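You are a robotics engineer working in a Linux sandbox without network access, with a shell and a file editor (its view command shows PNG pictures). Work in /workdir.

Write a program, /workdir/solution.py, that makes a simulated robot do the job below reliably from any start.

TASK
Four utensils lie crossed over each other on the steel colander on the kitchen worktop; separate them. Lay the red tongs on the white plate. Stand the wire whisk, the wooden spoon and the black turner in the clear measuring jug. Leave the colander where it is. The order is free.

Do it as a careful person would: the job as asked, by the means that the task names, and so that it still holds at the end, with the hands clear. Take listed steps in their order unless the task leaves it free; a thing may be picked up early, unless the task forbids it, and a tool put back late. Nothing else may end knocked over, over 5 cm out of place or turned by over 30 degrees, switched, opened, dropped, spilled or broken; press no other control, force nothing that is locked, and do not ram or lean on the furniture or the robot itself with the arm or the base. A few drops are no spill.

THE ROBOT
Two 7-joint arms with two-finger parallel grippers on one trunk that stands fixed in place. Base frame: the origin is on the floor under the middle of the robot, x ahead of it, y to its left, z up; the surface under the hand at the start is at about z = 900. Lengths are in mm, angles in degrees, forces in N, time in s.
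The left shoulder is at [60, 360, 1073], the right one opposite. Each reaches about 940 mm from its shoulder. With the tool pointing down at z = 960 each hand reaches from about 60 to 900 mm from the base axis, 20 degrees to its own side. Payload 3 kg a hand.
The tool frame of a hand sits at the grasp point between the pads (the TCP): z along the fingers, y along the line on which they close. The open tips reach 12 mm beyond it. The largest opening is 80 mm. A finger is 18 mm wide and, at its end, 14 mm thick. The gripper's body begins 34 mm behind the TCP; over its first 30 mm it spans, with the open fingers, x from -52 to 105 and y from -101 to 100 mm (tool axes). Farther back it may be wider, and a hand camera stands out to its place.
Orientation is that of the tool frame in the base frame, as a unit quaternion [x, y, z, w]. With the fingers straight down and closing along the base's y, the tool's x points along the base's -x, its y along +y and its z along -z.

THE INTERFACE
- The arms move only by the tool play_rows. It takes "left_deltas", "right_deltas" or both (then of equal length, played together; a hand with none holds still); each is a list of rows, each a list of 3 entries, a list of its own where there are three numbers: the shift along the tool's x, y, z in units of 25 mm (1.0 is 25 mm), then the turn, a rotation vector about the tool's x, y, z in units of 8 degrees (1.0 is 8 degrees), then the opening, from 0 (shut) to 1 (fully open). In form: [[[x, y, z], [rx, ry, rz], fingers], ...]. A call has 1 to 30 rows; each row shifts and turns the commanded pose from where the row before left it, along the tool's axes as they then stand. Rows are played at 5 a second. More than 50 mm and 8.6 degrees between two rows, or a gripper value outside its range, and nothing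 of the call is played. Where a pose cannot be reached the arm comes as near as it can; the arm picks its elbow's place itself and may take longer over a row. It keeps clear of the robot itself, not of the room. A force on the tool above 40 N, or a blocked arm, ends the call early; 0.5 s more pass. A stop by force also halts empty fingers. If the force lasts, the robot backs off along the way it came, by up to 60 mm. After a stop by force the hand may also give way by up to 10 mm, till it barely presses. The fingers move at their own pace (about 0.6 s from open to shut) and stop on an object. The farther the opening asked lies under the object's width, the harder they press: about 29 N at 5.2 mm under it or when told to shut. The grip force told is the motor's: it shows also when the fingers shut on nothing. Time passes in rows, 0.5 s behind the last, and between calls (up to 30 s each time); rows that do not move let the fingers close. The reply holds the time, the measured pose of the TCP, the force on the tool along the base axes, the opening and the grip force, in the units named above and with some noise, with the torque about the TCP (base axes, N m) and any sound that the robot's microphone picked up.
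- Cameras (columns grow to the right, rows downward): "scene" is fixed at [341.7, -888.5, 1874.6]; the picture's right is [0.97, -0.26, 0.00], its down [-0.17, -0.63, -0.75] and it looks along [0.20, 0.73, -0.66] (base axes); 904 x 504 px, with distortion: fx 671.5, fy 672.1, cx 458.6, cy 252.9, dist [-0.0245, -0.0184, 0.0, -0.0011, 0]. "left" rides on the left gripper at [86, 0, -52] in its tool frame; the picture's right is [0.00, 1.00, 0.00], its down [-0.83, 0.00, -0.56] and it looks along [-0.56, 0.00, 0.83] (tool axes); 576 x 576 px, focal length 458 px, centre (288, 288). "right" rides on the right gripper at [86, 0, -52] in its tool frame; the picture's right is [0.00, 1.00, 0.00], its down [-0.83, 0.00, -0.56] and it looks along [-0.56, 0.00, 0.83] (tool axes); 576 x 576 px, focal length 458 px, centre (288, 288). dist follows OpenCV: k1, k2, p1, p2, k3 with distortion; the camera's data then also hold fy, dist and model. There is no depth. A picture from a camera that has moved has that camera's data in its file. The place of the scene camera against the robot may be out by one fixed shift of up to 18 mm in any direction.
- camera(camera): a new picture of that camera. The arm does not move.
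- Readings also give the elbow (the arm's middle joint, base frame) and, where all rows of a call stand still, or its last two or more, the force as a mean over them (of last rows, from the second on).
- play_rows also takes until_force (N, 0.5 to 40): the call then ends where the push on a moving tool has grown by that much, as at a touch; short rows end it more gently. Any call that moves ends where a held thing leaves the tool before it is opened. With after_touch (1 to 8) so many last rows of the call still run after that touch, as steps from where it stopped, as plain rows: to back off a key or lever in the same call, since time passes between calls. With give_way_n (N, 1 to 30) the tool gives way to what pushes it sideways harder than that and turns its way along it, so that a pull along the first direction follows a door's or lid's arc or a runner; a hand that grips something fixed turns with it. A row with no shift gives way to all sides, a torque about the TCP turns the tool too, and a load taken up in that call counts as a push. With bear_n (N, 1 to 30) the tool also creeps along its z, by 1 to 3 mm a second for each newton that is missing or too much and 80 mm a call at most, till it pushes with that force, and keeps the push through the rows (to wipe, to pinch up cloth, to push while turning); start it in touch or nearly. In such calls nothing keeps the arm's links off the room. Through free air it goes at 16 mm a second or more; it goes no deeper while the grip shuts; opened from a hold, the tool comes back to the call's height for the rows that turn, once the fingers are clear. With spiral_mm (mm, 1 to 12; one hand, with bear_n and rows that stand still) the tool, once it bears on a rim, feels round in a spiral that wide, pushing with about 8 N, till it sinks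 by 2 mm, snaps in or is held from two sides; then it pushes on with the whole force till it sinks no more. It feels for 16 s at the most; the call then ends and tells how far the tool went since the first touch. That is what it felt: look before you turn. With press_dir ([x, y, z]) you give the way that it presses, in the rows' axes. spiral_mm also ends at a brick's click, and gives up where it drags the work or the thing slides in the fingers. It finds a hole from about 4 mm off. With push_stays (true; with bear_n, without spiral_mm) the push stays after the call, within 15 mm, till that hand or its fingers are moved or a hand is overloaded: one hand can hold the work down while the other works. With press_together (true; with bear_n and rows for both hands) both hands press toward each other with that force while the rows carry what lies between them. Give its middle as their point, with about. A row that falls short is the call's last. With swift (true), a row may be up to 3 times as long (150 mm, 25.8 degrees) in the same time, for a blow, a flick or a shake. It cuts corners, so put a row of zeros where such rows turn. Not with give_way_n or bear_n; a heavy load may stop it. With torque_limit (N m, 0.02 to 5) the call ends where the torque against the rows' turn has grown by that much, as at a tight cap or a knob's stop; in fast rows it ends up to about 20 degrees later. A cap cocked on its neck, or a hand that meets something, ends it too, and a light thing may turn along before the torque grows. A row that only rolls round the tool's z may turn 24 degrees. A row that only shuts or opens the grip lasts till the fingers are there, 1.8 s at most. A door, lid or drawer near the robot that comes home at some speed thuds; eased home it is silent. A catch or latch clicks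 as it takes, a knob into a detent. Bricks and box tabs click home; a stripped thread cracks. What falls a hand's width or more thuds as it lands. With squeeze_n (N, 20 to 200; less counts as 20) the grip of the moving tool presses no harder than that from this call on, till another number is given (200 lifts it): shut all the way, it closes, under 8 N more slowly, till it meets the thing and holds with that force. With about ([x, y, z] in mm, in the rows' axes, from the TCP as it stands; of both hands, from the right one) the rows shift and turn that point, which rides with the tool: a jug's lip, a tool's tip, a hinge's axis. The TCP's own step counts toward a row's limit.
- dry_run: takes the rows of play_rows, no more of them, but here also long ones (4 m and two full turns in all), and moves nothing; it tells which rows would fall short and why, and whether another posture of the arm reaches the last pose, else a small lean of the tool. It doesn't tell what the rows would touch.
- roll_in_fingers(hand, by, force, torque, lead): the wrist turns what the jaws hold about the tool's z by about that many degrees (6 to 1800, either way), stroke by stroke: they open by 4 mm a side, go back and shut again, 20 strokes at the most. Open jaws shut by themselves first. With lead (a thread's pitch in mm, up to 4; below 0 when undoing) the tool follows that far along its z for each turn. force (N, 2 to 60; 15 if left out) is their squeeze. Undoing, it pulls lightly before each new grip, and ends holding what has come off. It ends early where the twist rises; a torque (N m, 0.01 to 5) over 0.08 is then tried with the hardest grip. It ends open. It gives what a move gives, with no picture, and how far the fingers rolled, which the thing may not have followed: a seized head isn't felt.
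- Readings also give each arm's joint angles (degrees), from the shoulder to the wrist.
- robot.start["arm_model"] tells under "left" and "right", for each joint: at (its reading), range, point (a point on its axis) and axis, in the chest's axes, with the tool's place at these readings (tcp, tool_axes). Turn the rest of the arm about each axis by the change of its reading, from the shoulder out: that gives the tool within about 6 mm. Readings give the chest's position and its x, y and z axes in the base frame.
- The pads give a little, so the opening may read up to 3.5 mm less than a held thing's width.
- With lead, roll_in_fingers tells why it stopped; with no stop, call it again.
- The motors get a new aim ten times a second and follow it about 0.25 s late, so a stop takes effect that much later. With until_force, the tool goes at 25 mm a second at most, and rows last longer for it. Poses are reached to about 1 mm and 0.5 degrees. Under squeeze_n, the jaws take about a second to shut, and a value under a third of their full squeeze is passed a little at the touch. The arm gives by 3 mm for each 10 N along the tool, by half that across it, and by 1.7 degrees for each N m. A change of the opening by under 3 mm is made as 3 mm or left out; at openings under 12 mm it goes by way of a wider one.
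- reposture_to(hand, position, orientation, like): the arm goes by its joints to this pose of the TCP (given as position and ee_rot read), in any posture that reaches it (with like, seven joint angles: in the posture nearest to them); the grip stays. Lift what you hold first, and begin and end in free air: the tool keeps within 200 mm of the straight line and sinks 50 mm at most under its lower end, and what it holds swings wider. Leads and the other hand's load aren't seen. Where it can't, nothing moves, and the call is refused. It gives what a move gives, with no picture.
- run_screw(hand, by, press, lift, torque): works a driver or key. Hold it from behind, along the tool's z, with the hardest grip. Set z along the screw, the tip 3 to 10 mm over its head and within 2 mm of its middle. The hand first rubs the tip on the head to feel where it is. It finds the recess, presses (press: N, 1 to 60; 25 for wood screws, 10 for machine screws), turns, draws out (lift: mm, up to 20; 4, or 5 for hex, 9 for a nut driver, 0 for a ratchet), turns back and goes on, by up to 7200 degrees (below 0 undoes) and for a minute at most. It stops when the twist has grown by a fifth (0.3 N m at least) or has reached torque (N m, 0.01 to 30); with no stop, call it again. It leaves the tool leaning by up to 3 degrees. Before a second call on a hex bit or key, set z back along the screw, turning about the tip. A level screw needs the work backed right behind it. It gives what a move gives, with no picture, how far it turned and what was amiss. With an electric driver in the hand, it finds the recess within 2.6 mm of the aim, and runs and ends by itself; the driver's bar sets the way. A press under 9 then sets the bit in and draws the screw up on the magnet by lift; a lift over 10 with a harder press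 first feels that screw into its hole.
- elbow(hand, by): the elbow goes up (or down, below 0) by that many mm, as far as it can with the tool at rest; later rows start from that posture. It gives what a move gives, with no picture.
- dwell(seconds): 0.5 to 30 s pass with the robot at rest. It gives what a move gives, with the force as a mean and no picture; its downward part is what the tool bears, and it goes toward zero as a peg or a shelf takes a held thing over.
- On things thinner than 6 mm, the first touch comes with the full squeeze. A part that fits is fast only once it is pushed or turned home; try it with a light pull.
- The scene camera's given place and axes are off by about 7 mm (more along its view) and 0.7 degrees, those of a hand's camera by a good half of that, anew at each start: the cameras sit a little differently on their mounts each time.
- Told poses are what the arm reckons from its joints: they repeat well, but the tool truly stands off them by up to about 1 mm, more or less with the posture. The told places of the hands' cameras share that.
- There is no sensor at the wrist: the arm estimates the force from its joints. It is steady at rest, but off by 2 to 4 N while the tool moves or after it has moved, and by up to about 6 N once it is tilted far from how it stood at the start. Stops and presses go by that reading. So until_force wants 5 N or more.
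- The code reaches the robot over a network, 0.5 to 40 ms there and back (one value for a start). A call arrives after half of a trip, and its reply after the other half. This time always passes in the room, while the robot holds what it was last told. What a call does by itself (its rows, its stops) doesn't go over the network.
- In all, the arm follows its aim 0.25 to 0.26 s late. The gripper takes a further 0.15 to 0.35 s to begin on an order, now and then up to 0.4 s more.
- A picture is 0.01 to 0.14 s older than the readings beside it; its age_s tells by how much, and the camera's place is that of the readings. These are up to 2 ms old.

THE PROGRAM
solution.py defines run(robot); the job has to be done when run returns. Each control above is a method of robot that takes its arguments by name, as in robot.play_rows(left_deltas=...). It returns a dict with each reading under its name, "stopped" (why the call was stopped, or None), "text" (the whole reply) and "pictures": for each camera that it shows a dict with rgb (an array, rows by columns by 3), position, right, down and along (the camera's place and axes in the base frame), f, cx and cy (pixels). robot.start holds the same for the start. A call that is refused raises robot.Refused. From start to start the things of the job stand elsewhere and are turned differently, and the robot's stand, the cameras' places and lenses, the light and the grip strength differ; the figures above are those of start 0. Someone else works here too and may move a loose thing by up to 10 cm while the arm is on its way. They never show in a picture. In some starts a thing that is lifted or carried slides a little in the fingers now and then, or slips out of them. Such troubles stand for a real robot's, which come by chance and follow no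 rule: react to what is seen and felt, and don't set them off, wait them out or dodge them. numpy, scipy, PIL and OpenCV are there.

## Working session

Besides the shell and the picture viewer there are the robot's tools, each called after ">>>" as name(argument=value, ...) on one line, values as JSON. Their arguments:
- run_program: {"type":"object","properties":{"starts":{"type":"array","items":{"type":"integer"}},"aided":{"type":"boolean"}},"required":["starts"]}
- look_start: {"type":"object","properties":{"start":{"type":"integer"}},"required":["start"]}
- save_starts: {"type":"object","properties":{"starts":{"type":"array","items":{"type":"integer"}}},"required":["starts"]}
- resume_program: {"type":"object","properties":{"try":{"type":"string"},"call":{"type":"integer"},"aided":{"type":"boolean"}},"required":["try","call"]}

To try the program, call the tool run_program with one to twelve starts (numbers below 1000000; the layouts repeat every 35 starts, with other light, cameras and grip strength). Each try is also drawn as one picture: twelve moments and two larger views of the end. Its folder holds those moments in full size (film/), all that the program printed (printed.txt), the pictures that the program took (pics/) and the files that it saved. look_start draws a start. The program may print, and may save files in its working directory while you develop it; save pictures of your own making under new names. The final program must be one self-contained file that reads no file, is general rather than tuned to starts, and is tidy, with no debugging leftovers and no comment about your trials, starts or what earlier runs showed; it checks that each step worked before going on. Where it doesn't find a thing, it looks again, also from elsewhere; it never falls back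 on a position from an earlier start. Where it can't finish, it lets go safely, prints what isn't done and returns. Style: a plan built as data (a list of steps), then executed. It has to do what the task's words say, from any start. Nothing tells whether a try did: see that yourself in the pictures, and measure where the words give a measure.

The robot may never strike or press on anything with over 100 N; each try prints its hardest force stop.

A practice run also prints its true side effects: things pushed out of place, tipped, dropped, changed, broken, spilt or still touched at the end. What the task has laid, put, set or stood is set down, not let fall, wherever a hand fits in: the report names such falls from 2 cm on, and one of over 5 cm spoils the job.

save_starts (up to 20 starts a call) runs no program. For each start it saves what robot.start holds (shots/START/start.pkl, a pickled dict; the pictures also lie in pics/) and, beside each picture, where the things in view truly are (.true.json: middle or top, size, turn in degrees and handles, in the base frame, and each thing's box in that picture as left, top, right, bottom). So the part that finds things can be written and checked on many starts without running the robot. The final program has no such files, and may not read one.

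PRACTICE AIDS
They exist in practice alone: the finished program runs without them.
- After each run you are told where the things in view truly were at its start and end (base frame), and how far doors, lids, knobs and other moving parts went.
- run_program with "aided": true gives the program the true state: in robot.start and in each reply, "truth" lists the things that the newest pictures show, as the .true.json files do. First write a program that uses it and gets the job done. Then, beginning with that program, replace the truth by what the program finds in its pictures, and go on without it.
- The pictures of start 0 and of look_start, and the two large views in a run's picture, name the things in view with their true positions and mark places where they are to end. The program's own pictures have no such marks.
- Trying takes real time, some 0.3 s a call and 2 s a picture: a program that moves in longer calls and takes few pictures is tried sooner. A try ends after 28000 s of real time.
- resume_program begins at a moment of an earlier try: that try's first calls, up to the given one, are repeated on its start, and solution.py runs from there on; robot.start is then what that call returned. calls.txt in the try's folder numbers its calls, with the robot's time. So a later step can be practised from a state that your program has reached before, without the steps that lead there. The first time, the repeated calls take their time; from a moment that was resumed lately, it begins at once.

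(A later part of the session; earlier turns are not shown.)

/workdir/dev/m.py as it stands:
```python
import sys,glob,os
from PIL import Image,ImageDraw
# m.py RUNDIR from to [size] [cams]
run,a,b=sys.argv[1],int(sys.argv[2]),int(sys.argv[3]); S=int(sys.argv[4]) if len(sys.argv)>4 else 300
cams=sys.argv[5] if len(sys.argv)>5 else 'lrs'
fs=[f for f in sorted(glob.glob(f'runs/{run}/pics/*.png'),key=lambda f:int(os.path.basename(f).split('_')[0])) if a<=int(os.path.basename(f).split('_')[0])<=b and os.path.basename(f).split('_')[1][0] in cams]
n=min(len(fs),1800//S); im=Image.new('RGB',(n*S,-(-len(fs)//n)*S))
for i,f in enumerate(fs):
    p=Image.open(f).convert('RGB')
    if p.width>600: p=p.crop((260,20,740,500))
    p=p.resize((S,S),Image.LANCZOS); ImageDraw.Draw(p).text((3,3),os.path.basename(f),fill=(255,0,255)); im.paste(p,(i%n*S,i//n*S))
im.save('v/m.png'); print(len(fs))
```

```bash
cd /workdir && cat src/p5_rig.py; sed -n 520,1010p solution.py
```

```text
# ---------------------------------------------------------------------------------- driving the robot

class Rig:
    """The robot: its latest readings, and moves that report what went wrong."""

    def __init__(self, robot):
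        self.robot, self.now = robot, robot.start
        self.arms = {hand: Arm(hand, robot.start) for hand in HANDS}
        self.asked = {hand: 80.0 for hand in HANDS}         # the opening that each hand is told to keep
        self.mounts = {}                                    # the pose of each camera on what carries it
        for name in CAMERAS:
            picture = robot.start["pictures"][name]
            axes = np.column_stack([picture["right"], picture["down"], picture["along"]])
            self.mounts[name] = inverse(self.carrier(name)) @ pose(picture["position"], axes)

    def joints(self, hand):
        return np.array(self.now[hand + "_joint angles"], float)

    def tool(self, hand):
        return pose(self.now[hand + "_position"], Rotation.from_quat(self.now[hand + "_ee_rot"]).as_matrix())

    def carrier(self, camera):
        return self.tool(camera) if camera in HANDS else pose()

    def camera(self, name):
        return self.carrier(name) @ self.mounts[name]

    def width(self, hand):
        return self.now[hand + "_grip_width"]

    def body(self, hand, joints=None, opening=80.0, spare=25.0):
        """Balls round a whole arm, with some room to spare."""
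        links, tool = self.arms[hand].balls(self.joints(hand) if joints is None else joints)
        balls = np.concatenate([np.column_stack([links, LINK_RADII]), placed(hand_balls(opening), tool)])
        return balls + [0, 0, 0, spare]

    def play(self, hand, rows, **options):
        for first in range(0, len(rows), 30):
            self.now = self.robot.play_rows(**{hand + "_deltas": rows[first:first + 30]}, **options)
            if self.now["stopped"]:
                break
        return self.now["stopped"]

    def glide(self, hand, target, speed=70.0, **options):
        """Move the tool in a straight line; gives the reason if it was stopped on the way."""
        start = self.tool(hand)
        shift = target[:3, 3] - start[:3, 3]
        twist = Rotation.from_matrix(start[:3, :3].T @ target[:3, :3]).as_rotvec()
        count = int(max(np.linalg.norm(shift) * 5 / speed, np.degrees(np.linalg.norm(twist)) / 5)) + 1
        rows = [[(Rotation.from_rotvec(-twist * i / count).apply(shift @ start[:3, :3]) / count / 25).tolist(),
                 (np.degrees(twist) / count / 8).tolist(), self.asked[hand] / 80] for i in range(count)]
        return self.play(hand, rows, **options)

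    def fingers(self, hand, *openings):
        self.asked[hand] = openings[-1]
        self.play(hand, [[[0, 0, 0], [0, 0, 0], w / 80] for w in (*openings, openings[-1])])

    def swing(self, hand, corners, stride):
        """Follow a joint path; gives the reason if it was stopped on the way."""
        for a, b in zip(corners, corners[1:]):
            for joints in np.linspace(a, b, int(joint_distance(a, b) / stride) + 2)[1:]:
                elbow, tool = self.arms[hand].frames(joints)[[3, 7]]
                self.now = self.robot.reposture_to(
                    hand=hand, position=tool[:3, 3].tolist(), like=joints.tolist(),
                    orientation=Rotation.from_matrix(tool[:3, :3]).as_quat().tolist())
                if self.now["stopped"]:
                    return self.now["stopped"]
                if np.linalg.norm(self.now[hand + "_elbow"] - elbow[:3, 3]) > 45:
                    raise Astray(f"the {hand} elbow went another way than planned")
        return None
    """A joint path that keeps clear wherever its ends allow.  held: a utensil's name, pose in hand, looseness."""
    def room(joints):
        more = load_room(arm.tool(joints), obstacles, *held) if held else []
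        return np.column_stack([full_gap(arm, joints, obstacles, carried), *more])

    ends = np.array([start, goal])
    at_ends = room(ends) - 1.5
    for growth, rounds in (((2, 2, 2, 2), 150), ((2, 0.3, 0.7, 1), 200), ((2, 0.3, 0.7, -9), 200),
                           ((0.7, 0, 0, -9), 300), ((0, -9, 0, -9), 500)):
        def free(joints):
            wanted = at_ends + joint_distance(joints[:, None], ends)[..., None] * growth[:at_ends.shape[1]]
            return (room(joints) > np.minimum(wanted.min(1), PATH_MARGIN)).all(1)
        path = find_path(arm, start, goal, free, rng, rounds)
        if path:
            return path
    return None

# ---------------------------------------------------------------------------------- choosing grasps and places

APPROACH = 50.0             # straight run of the hand along its fingers, to and from a utensil
FINGER_PLAY = 24.0          # how much wider than the utensil the fingers open
LINK_MARGIN = 4.0
STANDING_GRIP = 185.0       # held at least this far from its handle's end, a utensil reaches the jug's floor
REGRASP_COST = 5.0
POOR_GRASP = 7.5            # a grasp that costs more is not one to count on
SKEW = 28.0                 # a thin shaft may be met askew by this angle; it turns square as the fingers shut
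SAG = 120.0                 # the whisk turns in the fingers: held far from its balance, it needs this much more rise
BEARING = 7.0               # raised by this much, a utensil bears the one that lies across it
LEAN_WAYS = np.arange(0, 360, 15.0)
DOWNWARD = np.diag([-1.0, 1.0, -1.0])


@dataclass
class Grasp:
    in_hand: np.ndarray     # the utensil's pose in the tool frame
    met: np.ndarray         # the same before the fingers shut
    skew: float
    width: float
    cost: float
    kind: tuple             # grasps of one kind allow much the same places

    @property
    def opening(self):
        return min(4 * np.ceil((self.width + FINGER_PLAY + abs(self.skew) / 4) / 4), 80.0)

    @property
    def along(self):
        return inverse(self.in_hand)[0, 3]


@dataclass
class Visit:
    """A straight way in, a grasp or release at tool, and a straight way out."""
    hand: str
    grasp: Grasp
    at: np.ndarray          # the utensil's pose
    rise: np.ndarray        # the shift from there to where it is clear of things
    entry: np.ndarray       # joints at which the way in begins
    tool: np.ndarray
    leave: np.ndarray       # tool pose at which the way out ends
    exit: np.ndarray        # joints there
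    cost: float


@dataclass
class Places:
    """Poses at which a utensil may be let go, their costs, and the shifts from which it is lowered onto them."""
    where: str
    centre: np.ndarray      # where that vessel stood when they were chosen
    poses: np.ndarray
    cost: np.ndarray
    rises: np.ndarray
    brush: float = 0.0      # how far it may nudge other utensils aside on its way down
    bars: tuple = ()        # the utensils that may well be out of reach once this one is there


@dataclass
class Route:
    pick: Visit
    place: Visit
    places: Places
    cost: float


def held_balls(name, in_hand):
    return placed(tongs_balls(8) if name == "tongs" else UTENSILS[name].balls, in_hand)


def backed(tools, distance):
    return shifted(tools, -distance * tools[..., :3, 2])


def shortfall(gap, enough):
    """0 for a gap that is enough, rising to 1 for none."""
    return np.clip(1 - gap / enough, 0, None) ** 2


def is_sideways(tools):
    """Whether the fingers come so much from the side that they could push a utensil off what it lies on."""
    return angle_between(tools[..., :3, 2], -UP) > 50


def cheapest(group, cost):
    """The index of the cheapest entry in each group."""
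    order = np.lexsort((cost, group))
    return order[np.unique(group[order], return_index=True)[1]]


@cache
def grasps_of(name):
    """Every way to close the fingers across the utensil without the hand's body meeting it.

    Skew grasps are kept where they let the hand come more from the side, which adds to its reach.
    """
    utensil, found = UTENSILS[name], []
    for x, z, width in utensil.grips:
        flat = not utensil.is_round or (name == "spoon" and width > 20)
        rolls = np.arange(-50, 51, 10) if flat else np.arange(-80, 81, 10)
        face, pitch, roll, flip, shallow, skew = grid(
            utensil.faces, np.arange(-60, 61, 10), rolls, (0, 180), (0, 3, 5, 6.5, 8) if width < 35 else (0, 2.5),
            (0, -SKEW, SKEW) if width < 15 else (0,))
        rotation = turn("XY", face + roll, pitch) @ DOWNWARD @ turn("z", flip)
        in_hand = inverse(pose([x, 0, z] - shallow[:, None] * rotation[:, :, 2], rotation))
        met = in_hand @ pose((x, 0, 0), turn("z", skew)) @ pose((-x, 0, 0))
        useful = (np.abs(met[:, 2, 1]) > np.abs(in_hand[:, 2, 1]) + 0.1) & (np.abs(roll) <= 40) & (shallow <= 5)
        body, kept = np.zeros(len(met)), useful | (skew == 0)
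        balls = apply(np.array([in_hand[kept], met[kept]]), utensil.balls[:, :3])
        body[kept] = (ball_gap(balls, HAND_BALLS) - utensil.balls[:, 3]).min((0, 2))
        cost = (((x - utensil.balance) / 90) ** 2 + (pitch / 65) ** 2 + (shallow / 5) ** 2
                + (roll / (25 if flat else 60)) ** 2 + (skew / 17) ** 2 + shortfall(body, 10)
                + 2 * (flat and utensil.is_round))
        found += [Grasp(in_hand[i], met[i], skew[i], width, cost[i],
                        (x // 25, face[i], pitch[i], flip[i], skew[i], roll[i] // 20 * flat))
                  for i in np.flatnonzero(body > 1)]
    return found


def work_postures(arm, tools, entries, leaves, obstacles, carried):
    """Postures in which the arm can run entry - tool - leave: (index, entry joints, exit joints, cost)."""
    index, joints = arm.postures(tools, step=4.0, slack=6.0)
    gap = link_gap(arm, joints, obstacles, carried)
    slack, ends = arm.slack(joints), np.stack([joints, joints])
    for side, targets in enumerate((entries, leaves)):
        for share in (0.5, 1.0):
            good = gap > LINK_MARGIN
            index, joints, gap, slack, ends = index[good], joints[good], gap[good], slack[good], ends[:, good]
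            target = shifted(tools[index], share * (targets[index, :3, 3] - tools[index, :3, 3]))
            q, there = arm.follow(ends[side], target)
            smooth = there & (np.abs(q - ends[side]).max(1) < 32) & (q[:, 3] > 32) & (arm.slack(q) > 4)
            gap = np.where(smooth, np.minimum(gap, link_gap(arm, q, obstacles, carried)), 0)
            slack, ends[side] = np.minimum(slack, arm.slack(q)), q
    cost = 2 * shortfall(gap, 36) + 1.5 * shortfall(slack, 30) + 1.5 * shortfall(joints[:, 3] - 27, 30)
    cost += 0.7 * shortfall(np.abs(joints[:, 5]), 20) + shortfall(100 - np.abs(joints[:, 0]), 40)
    good = gap > LINK_MARGIN
    return index[good], ends[0, good], ends[1, good], cost[good]


def grasping_gap(tools, grasps, squeezes, obstacles):
    """The hand's least gap as it comes in and shuts.  The fingertips may all but touch the worktop."""
    obstacles = replace(obstacles, kitchen=shifted(obstacles.kitchen, -5 * UP))
    gap = np.where(apply(tools, finger_balls(40)[:, :3])[..., 2].min(1) < TOP + 2.5, 0.0, FAR)
    sizes = np.array([(grasp.opening, 10 if squeezes else grasp.width - 4) for grasp in grasps]).reshape(-1, 2)
    for opening, shut in np.unique(sizes, axis=0):
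        fingers = np.concatenate([finger_balls(width) for width in np.arange(shut, opening, 16)])
        stages = [(hand_balls(opening), distance) for distance in (0, 12, 25, APPROACH)] + [(fingers, 0)]
        for balls, distance in stages:
            some = np.flatnonzero((sizes == (opening, shut)).all(1) & (gap > 0))
            gap[some] = np.minimum(gap[some], obstacles.gap_at(backed(tools[some], distance), balls) - distance / 10)
    return gap


def headroom(arm, joints, obstacles, carried, height):
    """For each posture, the shift by which the hand can rise toward this height, drawing in as little as it must."""
    tools, least = arm.tool(joints), np.minimum(full_gap(arm, joints, obstacles, carried) - 2, 12)
    ways = UP + np.multiply.outer((1.0, 0.6, 0.3, 0), unit((arm.shoulder - tools[:, :3, 3]) * [1, 1, 0]))
    joints, going, best = np.tile(joints, (len(ways), 1, 1)), np.ones(ways.shape[:2], bool), np.zeros(ways.shape[1:])
    for shifts in np.linspace(0, height * ways, 9)[1:]:
        joints, there = arm.follow(joints, shifted(tools, shifts))
        going &= there & (joints[..., 3] > 32) & (arm.slack(joints) > 4)
        going &= full_gap(arm, joints, obstacles, carried) > least
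        for shift, goes in zip(shifts, going):
            best[goes] = shift[goes]
    return best


def pick_options(arm, name, at, obstacles, enough=40, least=0.0, shunned=()):
    """Visits that take the utensil, at least so far from its end; the best of each kind, cheapest first.

    shunned: distances from its end at which a grasp has failed.
    """
    grasps = [g for g in grasps_of(name) if g.kind[0] * 25 + 25 > least and g.along >= least - 6]
    tools = at @ inverse(np.array([g.met for g in grasps]))
    wrist = backed(tools, TOOL_LENGTH)[:, :3, 3]
    chosen = np.flatnonzero((tools[:, 2, 2] < -0.1) & (np.linalg.norm(wrist - arm.shoulder, axis=1) < 810)
                            & (obstacles.gap(backed(tools, TOOL_LENGTH + 38)[:, None, :3, 3], 52) > LINK_MARGIN))
    askew = np.array([i for i in chosen if grasps[i].skew], int)
    squared = tools[askew] @ np.reshape([grasps[i].in_hand for i in askew], (-1, 4, 4))
    chosen = np.setdiff1d(chosen, askew[obstacles.gap_at(shifted(squared, BEARING * UP), UTENSILS[name].balls) < 0])
    gap = grasping_gap(tools[chosen], [grasps[i] for i in chosen], name == "tongs", obstacles)
    chosen, gap = chosen[gap > 2], gap[gap > 2]
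    cost = np.array([grasps[i].cost + 2 * sum(abs(grasps[i].along - x) < 25 for x in shunned) for i in chosen])
    cost = cost + 5 * shortfall(gap, 10) + 2 * is_sideways(tools[chosen])
    inward = unit((arm.shoulder - at[:3, 3]) * [1, 1, 0])
    best, waiting = {}, list(np.argsort(cost))
    while waiting and len(best) < enough:
        batch, waiting = np.array(waiting[:120]), waiting[120:]
        some = tools[chosen[batch]]
        leaves = shifted(some, 42 * UP + 10 * inward)
        index, entry, out, strain = work_postures(arm, some, backed(some, APPROACH), leaves, obstacles, HAND_BALLS)
        if name == "whisk":
            lever = np.array([grasps[i].along for i in chosen[batch[index]]]) - UTENSILS[name].balance
            strain += (lever / 40) ** 2 * (1 - headroom(arm, out, obstacles, HAND_BALLS, SAG)[:, 2] / SAG)
        for i in cheapest(index, strain):
            grasp, total = grasps[chosen[batch[index[i]]]], cost[batch[index[i]]] + strain[i]
            if grasp.kind not in best or total < best[grasp.kind].cost:
                best[grasp.kind] = Visit(arm.hand, grasp, at, 100 * UP, entry[i], some[index[i]],
                                         leaves[index[i]], out[i], total)
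        waiting = [i for i in waiting
                   if grasps[chosen[i]].kind not in best or cost[i] + 0.3 < best[grasps[chosen[i]].kind].cost]
< truncated lines 291-324 >
...which leaning utensils cross the jug's rim."""
    at_rim = poses[..., :3, 3] + poses[..., :3, 0] * ((JUG_RIM - poses[..., 2, 3]) / poses[..., 2, 0])[..., None]
    return np.degrees(np.arctan2(at_rim[..., 1] - jug[1, 3], at_rim[..., 0] - jug[0, 3]))


def clear_places(where, name, poses, ways, layout, room, brush=0.0):
    """Keep the places onto which the utensil can be lowered without meeting other things, by the best of the ways.

    ways: for each way down, its rises and its costs.
    """
    obstacles, least, costs = surroundings(layout, (name, where)), room / 16 - brush, []
    for rises, cost in ways:
        gap = np.full(len(poses), FAR)
        for share in np.linspace(0, 1, 9):
            some = gap > least
            raised = shifted(poses, share * rises)[some]
            gap[some] = np.minimum(gap[some], obstacles.gap_at(raised, UTENSILS[name].balls))
        costs.append(np.where(gap > least, cost + 3 * shortfall(gap, room) + 3 * (gap < 0), np.inf))
    cost, rises = np.min(costs, 0), np.choose(np.argmin(costs, 0)[:, None], [rises for rises, _ in ways])
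    good = np.isfinite(cost)
    return Places(where, layout.things[where][:3, 3], poses[good], cost[good], rises[good], brush)


def jug_places(name, layout, hindrance, brush):
    """hindrance: what leaning each of the LEAN_WAYS costs the work still to come."""
    jug, (poses, cost) = layout.things["jug"], leaning_poses(name)
    bearings = pose(jug[:3, 3], turn("z", LEAN_WAYS))
    poses, cost = (bearings[:, None] @ poses).reshape(-1, 4, 4), np.tile(cost, len(bearings))
    cost = cost + np.interp(lean_way(jug, poses), LEAN_WAYS, hindrance, period=360)
    foot, lean = (poses[:, :3, 3] - jug[:3, 3]) * [1, 1, 0], unit(poses[:, :3, 0] * [1, 1, 0])
    inward = np.maximum(-dot(foot, lean), 0)[:, None] * lean        # brings the foot through the mouth clear of the rim
    ways = [((JUG_RIM - JUG_FLOOR + 20) * UP + share * inward,
             cost + 2 * shortfall(JUG_MOUTH - 10 - np.linalg.norm(foot + 0.85 * share * inward, axis=1), 30))
            for share in (0.25, 0.75)]
    return clear_places("jug", name, poses, ways, layout, 14, brush)


def plate_places(layout):
    """The tongs lying across the plate, their middle over its middle."""
    way, along, across, roll = grid(np.arange(0, 360, 10), (-18, 0, 18), (-18, 0, 18), (-14, 0, 14))
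    poses = (pose(layout.things["plate"][:3, 3] + (PLATE_RIM + 16) * UP, turn("z", way))
             @ pose(np.stack([along - UTENSILS["tongs"].length / 2, across, 0 * way], -1), turn("x", roll)))
    cost = (along ** 2 + across ** 2) / 600 + (roll / 11) ** 2
    return clear_places("plate", "tongs", poses, [(70 * UP, cost)], layout, 20)


def spare_places(name, layout, arms):
    """Free spots to lay a utensil down for a new grasp, best with its head toward a shoulder at a handy distance."""
    utensil = UTENSILS[name]
    spins = np.arange(-90, 91, 30) if name == "whisk" else np.arange(-40, 41, 20)
    x, y, way, face, spin, drop = grid(np.arange(-500, -99, 50), np.arange(-1000, -99, 50), np.arange(0, 360, 20),
                                       utensil.faces, spins, (4, 11))
    middles = pose(np.stack([x, y, 0 * x], -1), turn("ZYX", way, -utensil.slope, face + spin))
    local = middles @ pose((-utensil.length / 2, 0, 0))
    ends = apply(local, np.array([(0, 0, 0), (utensil.length, 0, 0)]))
    on_hob = (ends[..., 1] < WORKTOP[1] - 30).all(1) & (ends[..., 1] > -1070).all(1)
    good = (ends[..., 0] > WORKTOP[0] + 50).all(1) & (on_hob | (ends[..., 1] > WORKTOP[1] + 30).all(1))
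    poses = resting(name, layout.kitchen @ local[good], TOP + drop[good])
    neck = apply(poses, np.array([(200.0, 0, 0)]))[:, 0]
    reach = [(neck - arm.shoulder) * [1, 1, 0] for arm in arms]
    cost = np.min([((np.linalg.norm(r, axis=1) - 620) / 130) ** 2 + (angle_between(-r, poses[:, :3, 0]) / 50) ** 2
                   for r in reach], 0) + (0.5 * on_hob + (spin / 35) ** 2 * (name != "whisk") + drop / 20)[good]
    obstacles = surroundings(layout, (name,))
    for height in (110, 240):       # room for the hand and the wrist that will take it again
        cost += 6 * shortfall(obstacles.gap((neck + height * (UP + poses[:, :3, 0] / 2))[:, None], 45), 60)
    poses, cost = poses[cost < 8], cost[cost < 8]
    over_plate = np.array([(*layout.things["plate"][:2, 3], TOP + 55, PLATE_RADIUS - 10)])
    good = surroundings(layout, (name,), [over_plate]).gap_at(shifted(poses, 45 * UP), utensil.balls) > 30
    return Places("spare spot", None, poses[good], cost[good], np.tile(70 * UP, (good.sum(), 1)))


def crossing(name, top, layout):
    """The point at which the utensil top lies on this one."""
    points = placed(UTENSILS[top].balls, layout.things[top])[:, :3]
    return points[ball_gap(points, placed(UTENSILS[name].balls, layout.things[name])).argmin()]


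def remoteness(points, arms):
    """How far the points are from the nearer shoulder."""
    return np.min([np.linalg.norm(points - arm.shoulder, axis=-1) for arm in arms.values()], 0)


def rim_places(name, top, layout, arms):
    """Poses to which a utensil can be slid so that it brings the top nearer, and still bridges the colander."""
    utensil, centre, load = UTENSILS[name], layout.things["colander"][:3, 3], crossing(name, top, layout)
    shifts = np.column_stack(grid(np.arange(-70, 71, 5), np.arange(-70, 71, 5), [0]))
    points = [*on_axis(layout.things[name], 16, utensil.length - 16, utensil.balance - 25, utensil.balance + 25), load]
    outside = np.linalg.norm((points + shifts[:, None] - centre)[..., :2], axis=-1) > RIM_RADIUS
    gain = remoteness(load, arms) - remoteness(load + shifts, arms)
    good = (outside == (True, True, False, False, False)).all(1) & (gain > 12)
    obstacles = surroundings(layout, (name, top, "colander"))
    for share in (0.5, 1.0):
        good &= obstacles.gap_at(shifted(layout.things[name], share * shifts + BEARING * UP), utensil.balls) > 0
    cost = np.linalg.norm(shifts, axis=1) / 15 + (gain[good].max(initial=0) - gain) / 4
    return Places("colander", centre, shifted(layout.things[name], shifts[good]), cost[good], -shifts[good])


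def place_options(arm, name, grasp, places, obstacles, start, most=40):
    """Visits that set the held utensil down, cheapest first, counting the way from the joints start."""
    tools = places.poses @ inverse(grasp.in_hand)
    outward = unit((tools[:, :3, 3] - arm.shoulder) * [1, 1, 0])
    wrist = backed(tools, TOOL_LENGTH)[:, :3, 3]
    swing = np.arccos(np.clip(((arm.tool(start)[:3, :3] * tools[:, :3, :3]).sum((1, 2)) - 1) / 2, -1, 1))
    chosen = np.flatnonzero((tools[:, 2, 2] < 0.2) & (dot(tools[:, :3, 2], outward) > -0.6)
                            & (np.linalg.norm(wrist - arm.shoulder, axis=1) < 810))
    chosen = chosen[obstacles.gap(wrist[chosen, None], 55) > LINK_MARGIN]
    chosen = chosen[np.argsort((places.cost + 0.4 * swing)[chosen])[:900]]
    balls, gap = hand_balls(grasp.opening), np.full(len(chosen), FAR)
    spare = 0 if places.where == "spare spot" else 3
    for back, up in ((0, 0), (0.5, 0), (1, 0), (0, 0.2), (0, 0.4), (0, 0.7), (0, 1)):
        moved = shifted(backed(tools[chosen], back * APPROACH), up * places.rises[chosen])
        gap = np.minimum(gap, obstacles.gap_at(moved, balls) - 4 * (back + up > 0))
        chosen, gap = chosen[gap > spare], gap[gap > spare]
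    cost = places.cost[chosen] + (2.5 * shortfall(gap, 22) if spare else shortfall(gap, 6))
    order = np.argsort(cost + 0.4 * swing[chosen])
    load, visits = np.concatenate([HAND_BALLS, held_balls(name, grasp.in_hand)]), []
    for first in range(0, len(order), most):
        batch = order[first:first + most]
        if visits and cost[batch].min() + 1.5 > min(v.cost for v in visits):
            break
        some, poses, rises = (each[chosen[batch]] for each in (tools, places.poses, places.rises))
        leaves = backed(some, APPROACH)
        index, entry, out, strain = work_postures(arm, some, shifted(some, rises), leaves, obstacles, load)
        total = cost[batch][index] + strain + joint_distance(entry, start) / 80
        visits += [Visit(arm.hand, grasp, poses[k], rises[k], entry[i], some[k], leaves[k], out[i], total[i])
                   for i in cheapest(index, total) for k in [index[i]]]
    return sorted(visits, key=lambda v: v.cost)


def later_costs(name, layout, arms, later):
    """For each later utensil in reach, the cost of taking it while this one leans each of the LEAN_WAYS in the jug.

    It may come to rest there steeper than foreseen.
    """
    standing = apply(settled(name, layout.things["jug"], LEAN_WAYS), UTENSILS[name].balls[:, :3])
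    radii = UTENSILS[name].balls @ (0.07, 0, 0, 1)
    options, obstacles = defaultdict(list), surroundings(layout, (name, *later))
    for other, arm in product(later, arms.values()):
        for least, extra in ((STANDING_GRIP, 0), (0, REGRASP_COST / 2)):
            for visit in pick_options(arm, other, layout.things[other], obstacles, 15, least):
                links, tools = arm.balls(np.array([visit.entry, visit.exit]))
                body = [np.column_stack([part, LINK_RADII + LINK_SPARE]) for part in links]
                body += [placed(hand_balls(50), tool) for tool in (*tools, visit.tool)]
                gap = (ball_gap(standing, np.concatenate(body)) - radii).min(1)
                options[other].append(visit.cost + extra + 8 * shortfall(np.maximum(gap, -10), 45))
    return {other: np.min(costs, 0) for other, costs in options.items()}


def pairings(arms, name, picks, places, obstacles, budget=14):
    """Routes from the most promising picks to the places, cheapest first."""
    found = []
    for count, pick in enumerate(sorted(picks, key=lambda v: v.cost)):
        if count >= (budget if found else 4 * budget) or (found and pick.cost + 1 > min(r.cost for r in found)):
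            break
        found += [Route(pick, place, places, pick.cost + place.cost)
                  for place in place_options(arms[pick.hand], name, pick.grasp, places, obstacles, pick.exit)[:2]]
    return sorted(found, key=lambda route: route.cost)


def goal_places(name, layout, arms, later, brush=0.0):
    """The places at the utensil's goal.  In the jug it is to lean clear of the later work, give or take a little."""
    if name == "tongs":
        return plate_places(layout)
    outward = (layout.things["jug"][:3, 3] - (arms["left"].shoulder + arms["right"].shoulder) / 2) * [1, 1, 0]
    toward_robot = np.maximum(angle_between(heading(LEAN_WAYS), outward) - 60, 0)
    hindrance = any(other != "tongs" for other in later) * (toward_robot / 60) ** 2
    costs = later_costs(name, layout, arms, later)
    for cost in costs.values():
        mean = np.mean([np.roll(cost, step) for step in range(-2, 3)], 0)
        hindrance += mean - mean.min()
    bars = tuple(other for other, cost in costs.items() if np.median(cost) > max(POOR_GRASP, cost.min() + 2))
    return replace(jug_places(name, layout, hindrance, brush), bars=bars)


def transfers(arms, name, layout, goal, detour, shunned):
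    """Routes that take the utensil to its goal, or at the extra cost detour to a spare spot, cheapest first."""
    obstacles, at = surroundings(layout, (name,)), layout.things[name]
    least = STANDING_GRIP if goal.where == "jug" else 0.0
    picks = [v for arm in arms.values() for v in pick_options(arm, name, at, obstacles, 40, least, shunned)]
    found = pairings(arms, name, picks, goal, obstacles)
    if not found or found[0].cost > detour + 2:
        spots = spare_places(name, layout, arms.values())
        picks = [v for arm in arms.values() for v in pick_options(arm, name, at, obstacles, 15, 0, shunned)]
        found += [replace(route, cost=route.cost + detour)
                  for route in pairings(arms, name, picks, spots, obstacles, 6)]
    return sorted(found, key=lambda route: route.cost)


def slides(arms, name, top, layout):
    """Routes that slide a utensil over the colander's rim with the top on it, cheapest first."""
    picks = [v for arm in arms.values()
             for v in pick_options(arm, name, layout.things[name], surroundings(layout, (name,)))]
    return pairings(arms, name, picks, rim_places(name, top, layout, arms), surroundings(layout, (name, top)))


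# ---------------------------------------------------------------------------------- choosing where to look from

def hidden(eyes, points, balls, kitchen):
    """Which points (n, 3) the balls and the furniture hide from each eye (m, 3): (m, n)."""
    sight = points - eyes[:, None]
    to_ball = balls[:, :3] - eyes[:, None]
    length = np.linalg.norm(sight, axis=-1)[..., None]
    along = sight @ np.swapaxes(to_ball, 1, 2) / length
    behind = (dot(to_ball, to_ball)[:, None] - along ** 2 < balls[:, 3] ** 2) & (along > 0) & (along < length - 8)
    return behind.any(-1) | (free_sight(kitchen, eyes[:, None], sight) < 1)


def look_postures(arm, mount, points, blockers, liking, obstacles, start):
    """Postures in which the hand's camera shows the points, best first.  liking(sights) is the cost of a direction."""
    middle = (points.min(0) + points.max(0)) / 2
    way, height, distance = grid(np.arange(0, 360, 15), np.arange(20, 81, 12), np.arange(280, 701, 60))
    facing = turn("ZY", way, 90 + height)
    eyes = middle - distance[:, None] * facing[:, :, 2]
    unseen = in_batches(lambda some: hidden(some, points, blockers, obstacles.kitchen), eyes, 100)
    cost = distance / 130 + liking(facing[:, :, 2]) + 10 * unseen.mean(1)
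    near = (np.linalg.norm(eyes - arm.shoulder, axis=1) < 850) & (obstacles.gap(eyes[:, None], 25) > 40)
    index, roll = grid(np.flatnonzero(near), np.arange(0, 360, 20))
    cameras = pose(eyes[index], facing[index] @ turn("z", roll) @ turn("x", -4))
    seen = apply(inverse(cameras), points)
    right, down = np.abs(seen[..., 0] / seen[..., 2]), seen[..., 1] / seen[..., 2]
    cut_off = (np.maximum(right, np.abs(down)) > 0.58) | ((right > 0.35) & (down > 0.27))      # or behind a finger
    cost, tools = cost[index] + 14 * cut_off.mean(1), cameras @ inverse(mount)
    order, found = np.argsort(cost), []
    for first in range(0, len(order), 300):
        batch = order[first:first + 300]
        if found and cost[batch[0]] + 0.6 > min(found)[0]:
            break
        batch = batch[obstacles.gap_at(tools[batch], HAND_BALLS) > 35]
        index, joints = arm.postures(tools[batch], step=15.0, slack=10.0)
        gap = full_gap(arm, joints, obstacles, hand_balls(80))
        total = cost[batch][index] + joint_distance(joints, start) / 90 + 4 * shortfall(gap, FAR) + 99 * (gap < 25)
        found += [(total[i], tuple(joints[i])) for i in cheapest(index, total) if gap[i] >= 25]
    return [np.array(joints) for _, joints in sorted(found)]

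# ---------------------------------------------------------------------------------- driving the robot

class Rig:
    """The robot: its latest readings, and moves that report what went wrong."""
```

```bash
cd /workdir && ls runs/036_start2132/pics/*.png | xargs -n1 basename | sort -n | tr '\n' ' ' | cut -c1-1500; echo; python3 dev/m.py 036_start2132 88 125 360 lrs; cp v/m.png v/m1.png; ls runs/036_start2122/pics/*.png | xargs -n1 basename | sort -n | tr '\n' ' ' | cut -c1-1500; cat runs/036_start2132/pics/000_left.json
```

```text
000_left.png 000_right.png 000_scene.png 001_left.png 002_right.png 003_scene.png 013_left.png 014_right.png 016_right.png 029_left.png 030_right.png 031_scene.png 039_left.png 040_right.png 041_scene.png 051_left.png 052_right.png 053_scene.png 057_left.png 058_right.png 059_scene.png 065_left.png 066_right.png 067_scene.png 071_left.png 072_right.png 073_scene.png 079_left.png 080_right.png 081_scene.png 088_left.png 089_right.png 090_scene.png 097_left.png 099_left.png 100_right.png 101_scene.png 104_left.png 112_left.png 113_right.png 114_scene.png 119_left.png 120_right.png 124_right.png 128_right.png 129_scene.png 132_left.png 133_scene.png 138_left.png 139_scene.png 144_right.png 145_scene.png 149_right.png 150_scene.png 154_right.png 155_scene.png 167_left.png 168_right.png 169_scene.png 175_left.png 176_right.png 177_scene.png 187_left.png 188_right.png 189_scene.png 192_left.png 193_right.png 194_scene.png 197_left.png 198_right.png 199_scene.png 202_left.png 203_right.png 204_scene.png 210_left.png 211_right.png 212_scene.png 220_left.png 221_right.png 222_scene.png 228_left.png 229_right.png 230_scene.png 242_left.png 243_right.png 244_scene.png 247_left.png 248_right.png 249_scene.png 252_left.png 253_right.png 254_scene.png 257_left.png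 258_right.png 259_scene.png 263_left.png 264_right.png 265_scene.png 266_left.png 267_right.png 268_scene.png 271_left.png 274_left.png 275_right.png 278_right.png 282_right.png 283_scene.png 288_left.png 289_scene.png 293_left.p

14
000_left.png 000_right.png 000_scene.png 001_left.png 002_right.png 003_scene.png 008_left.png 009_right.png 013_right.png 024_left.png 025_right.png 026_scene.png 034_left.png 035_right.png 036_scene.png 048_left.png 049_right.png 050_scene.png 054_left.png 055_right.png 056_scene.png 062_left.png 063_right.png 064_scene.png 068_left.png 069_right.png 070_scene.png 091_left.png 092_right.png 093_scene.png 100_left.png 101_right.png 102_scene.png 104_left.png 106_left.png 107_right.png 108_scene.png 111_left.png 113_left.png 114_right.png 115_scene.png 118_left.png 119_right.png 120_scene.png 130_left.png 131_right.png 132_scene.png 138_left.png 139_right.png 144_right.png 147_right.png 148_scene.png 154_left.png 155_scene.png 158_left.png 159_scene.png 162_right.png 163_scene.png 167_right.png 168_scene.png 171_right.png 172_scene.png 183_left.png 184_right.png 185_scene.png 191_left.png 192_right.png 193_scene.png 201_left.png 202_right.png 203_scene.png 206_left.png 207_right.png 208_scene.png 213_left.png 214_right.png 215_scene.png 219_left.png 220_right.png 221_scene.png 229_left.png 230_right.png 231_scene.png 237_left.png 238_right.png 239_scene.png 252_left.png 253_right.png 254_scene.png 257_left.png 258_right.png 259_scene.png 262_left.png 263_right.png 264_scene.png 267_left.png 268_right.png 269_scene.png 272_left.png 273_right.png 274_scene.png 275_left.png 276_right.png 277_scene.png 282_left.png 285_left.png 286_right.png 292_right.png 309_left.png 310_right.p
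{"position": [392.7, 236.1, 1383.5], "right": [0.0008, 1.0, -0.0003], "down": [0.8272, -0.0005, 0.5618], "along": [0.5618, -0.0007, -0.8272], "f": 458.1, "cx": 288.0, "cy": 288.0, "age_s": 0.046}
```

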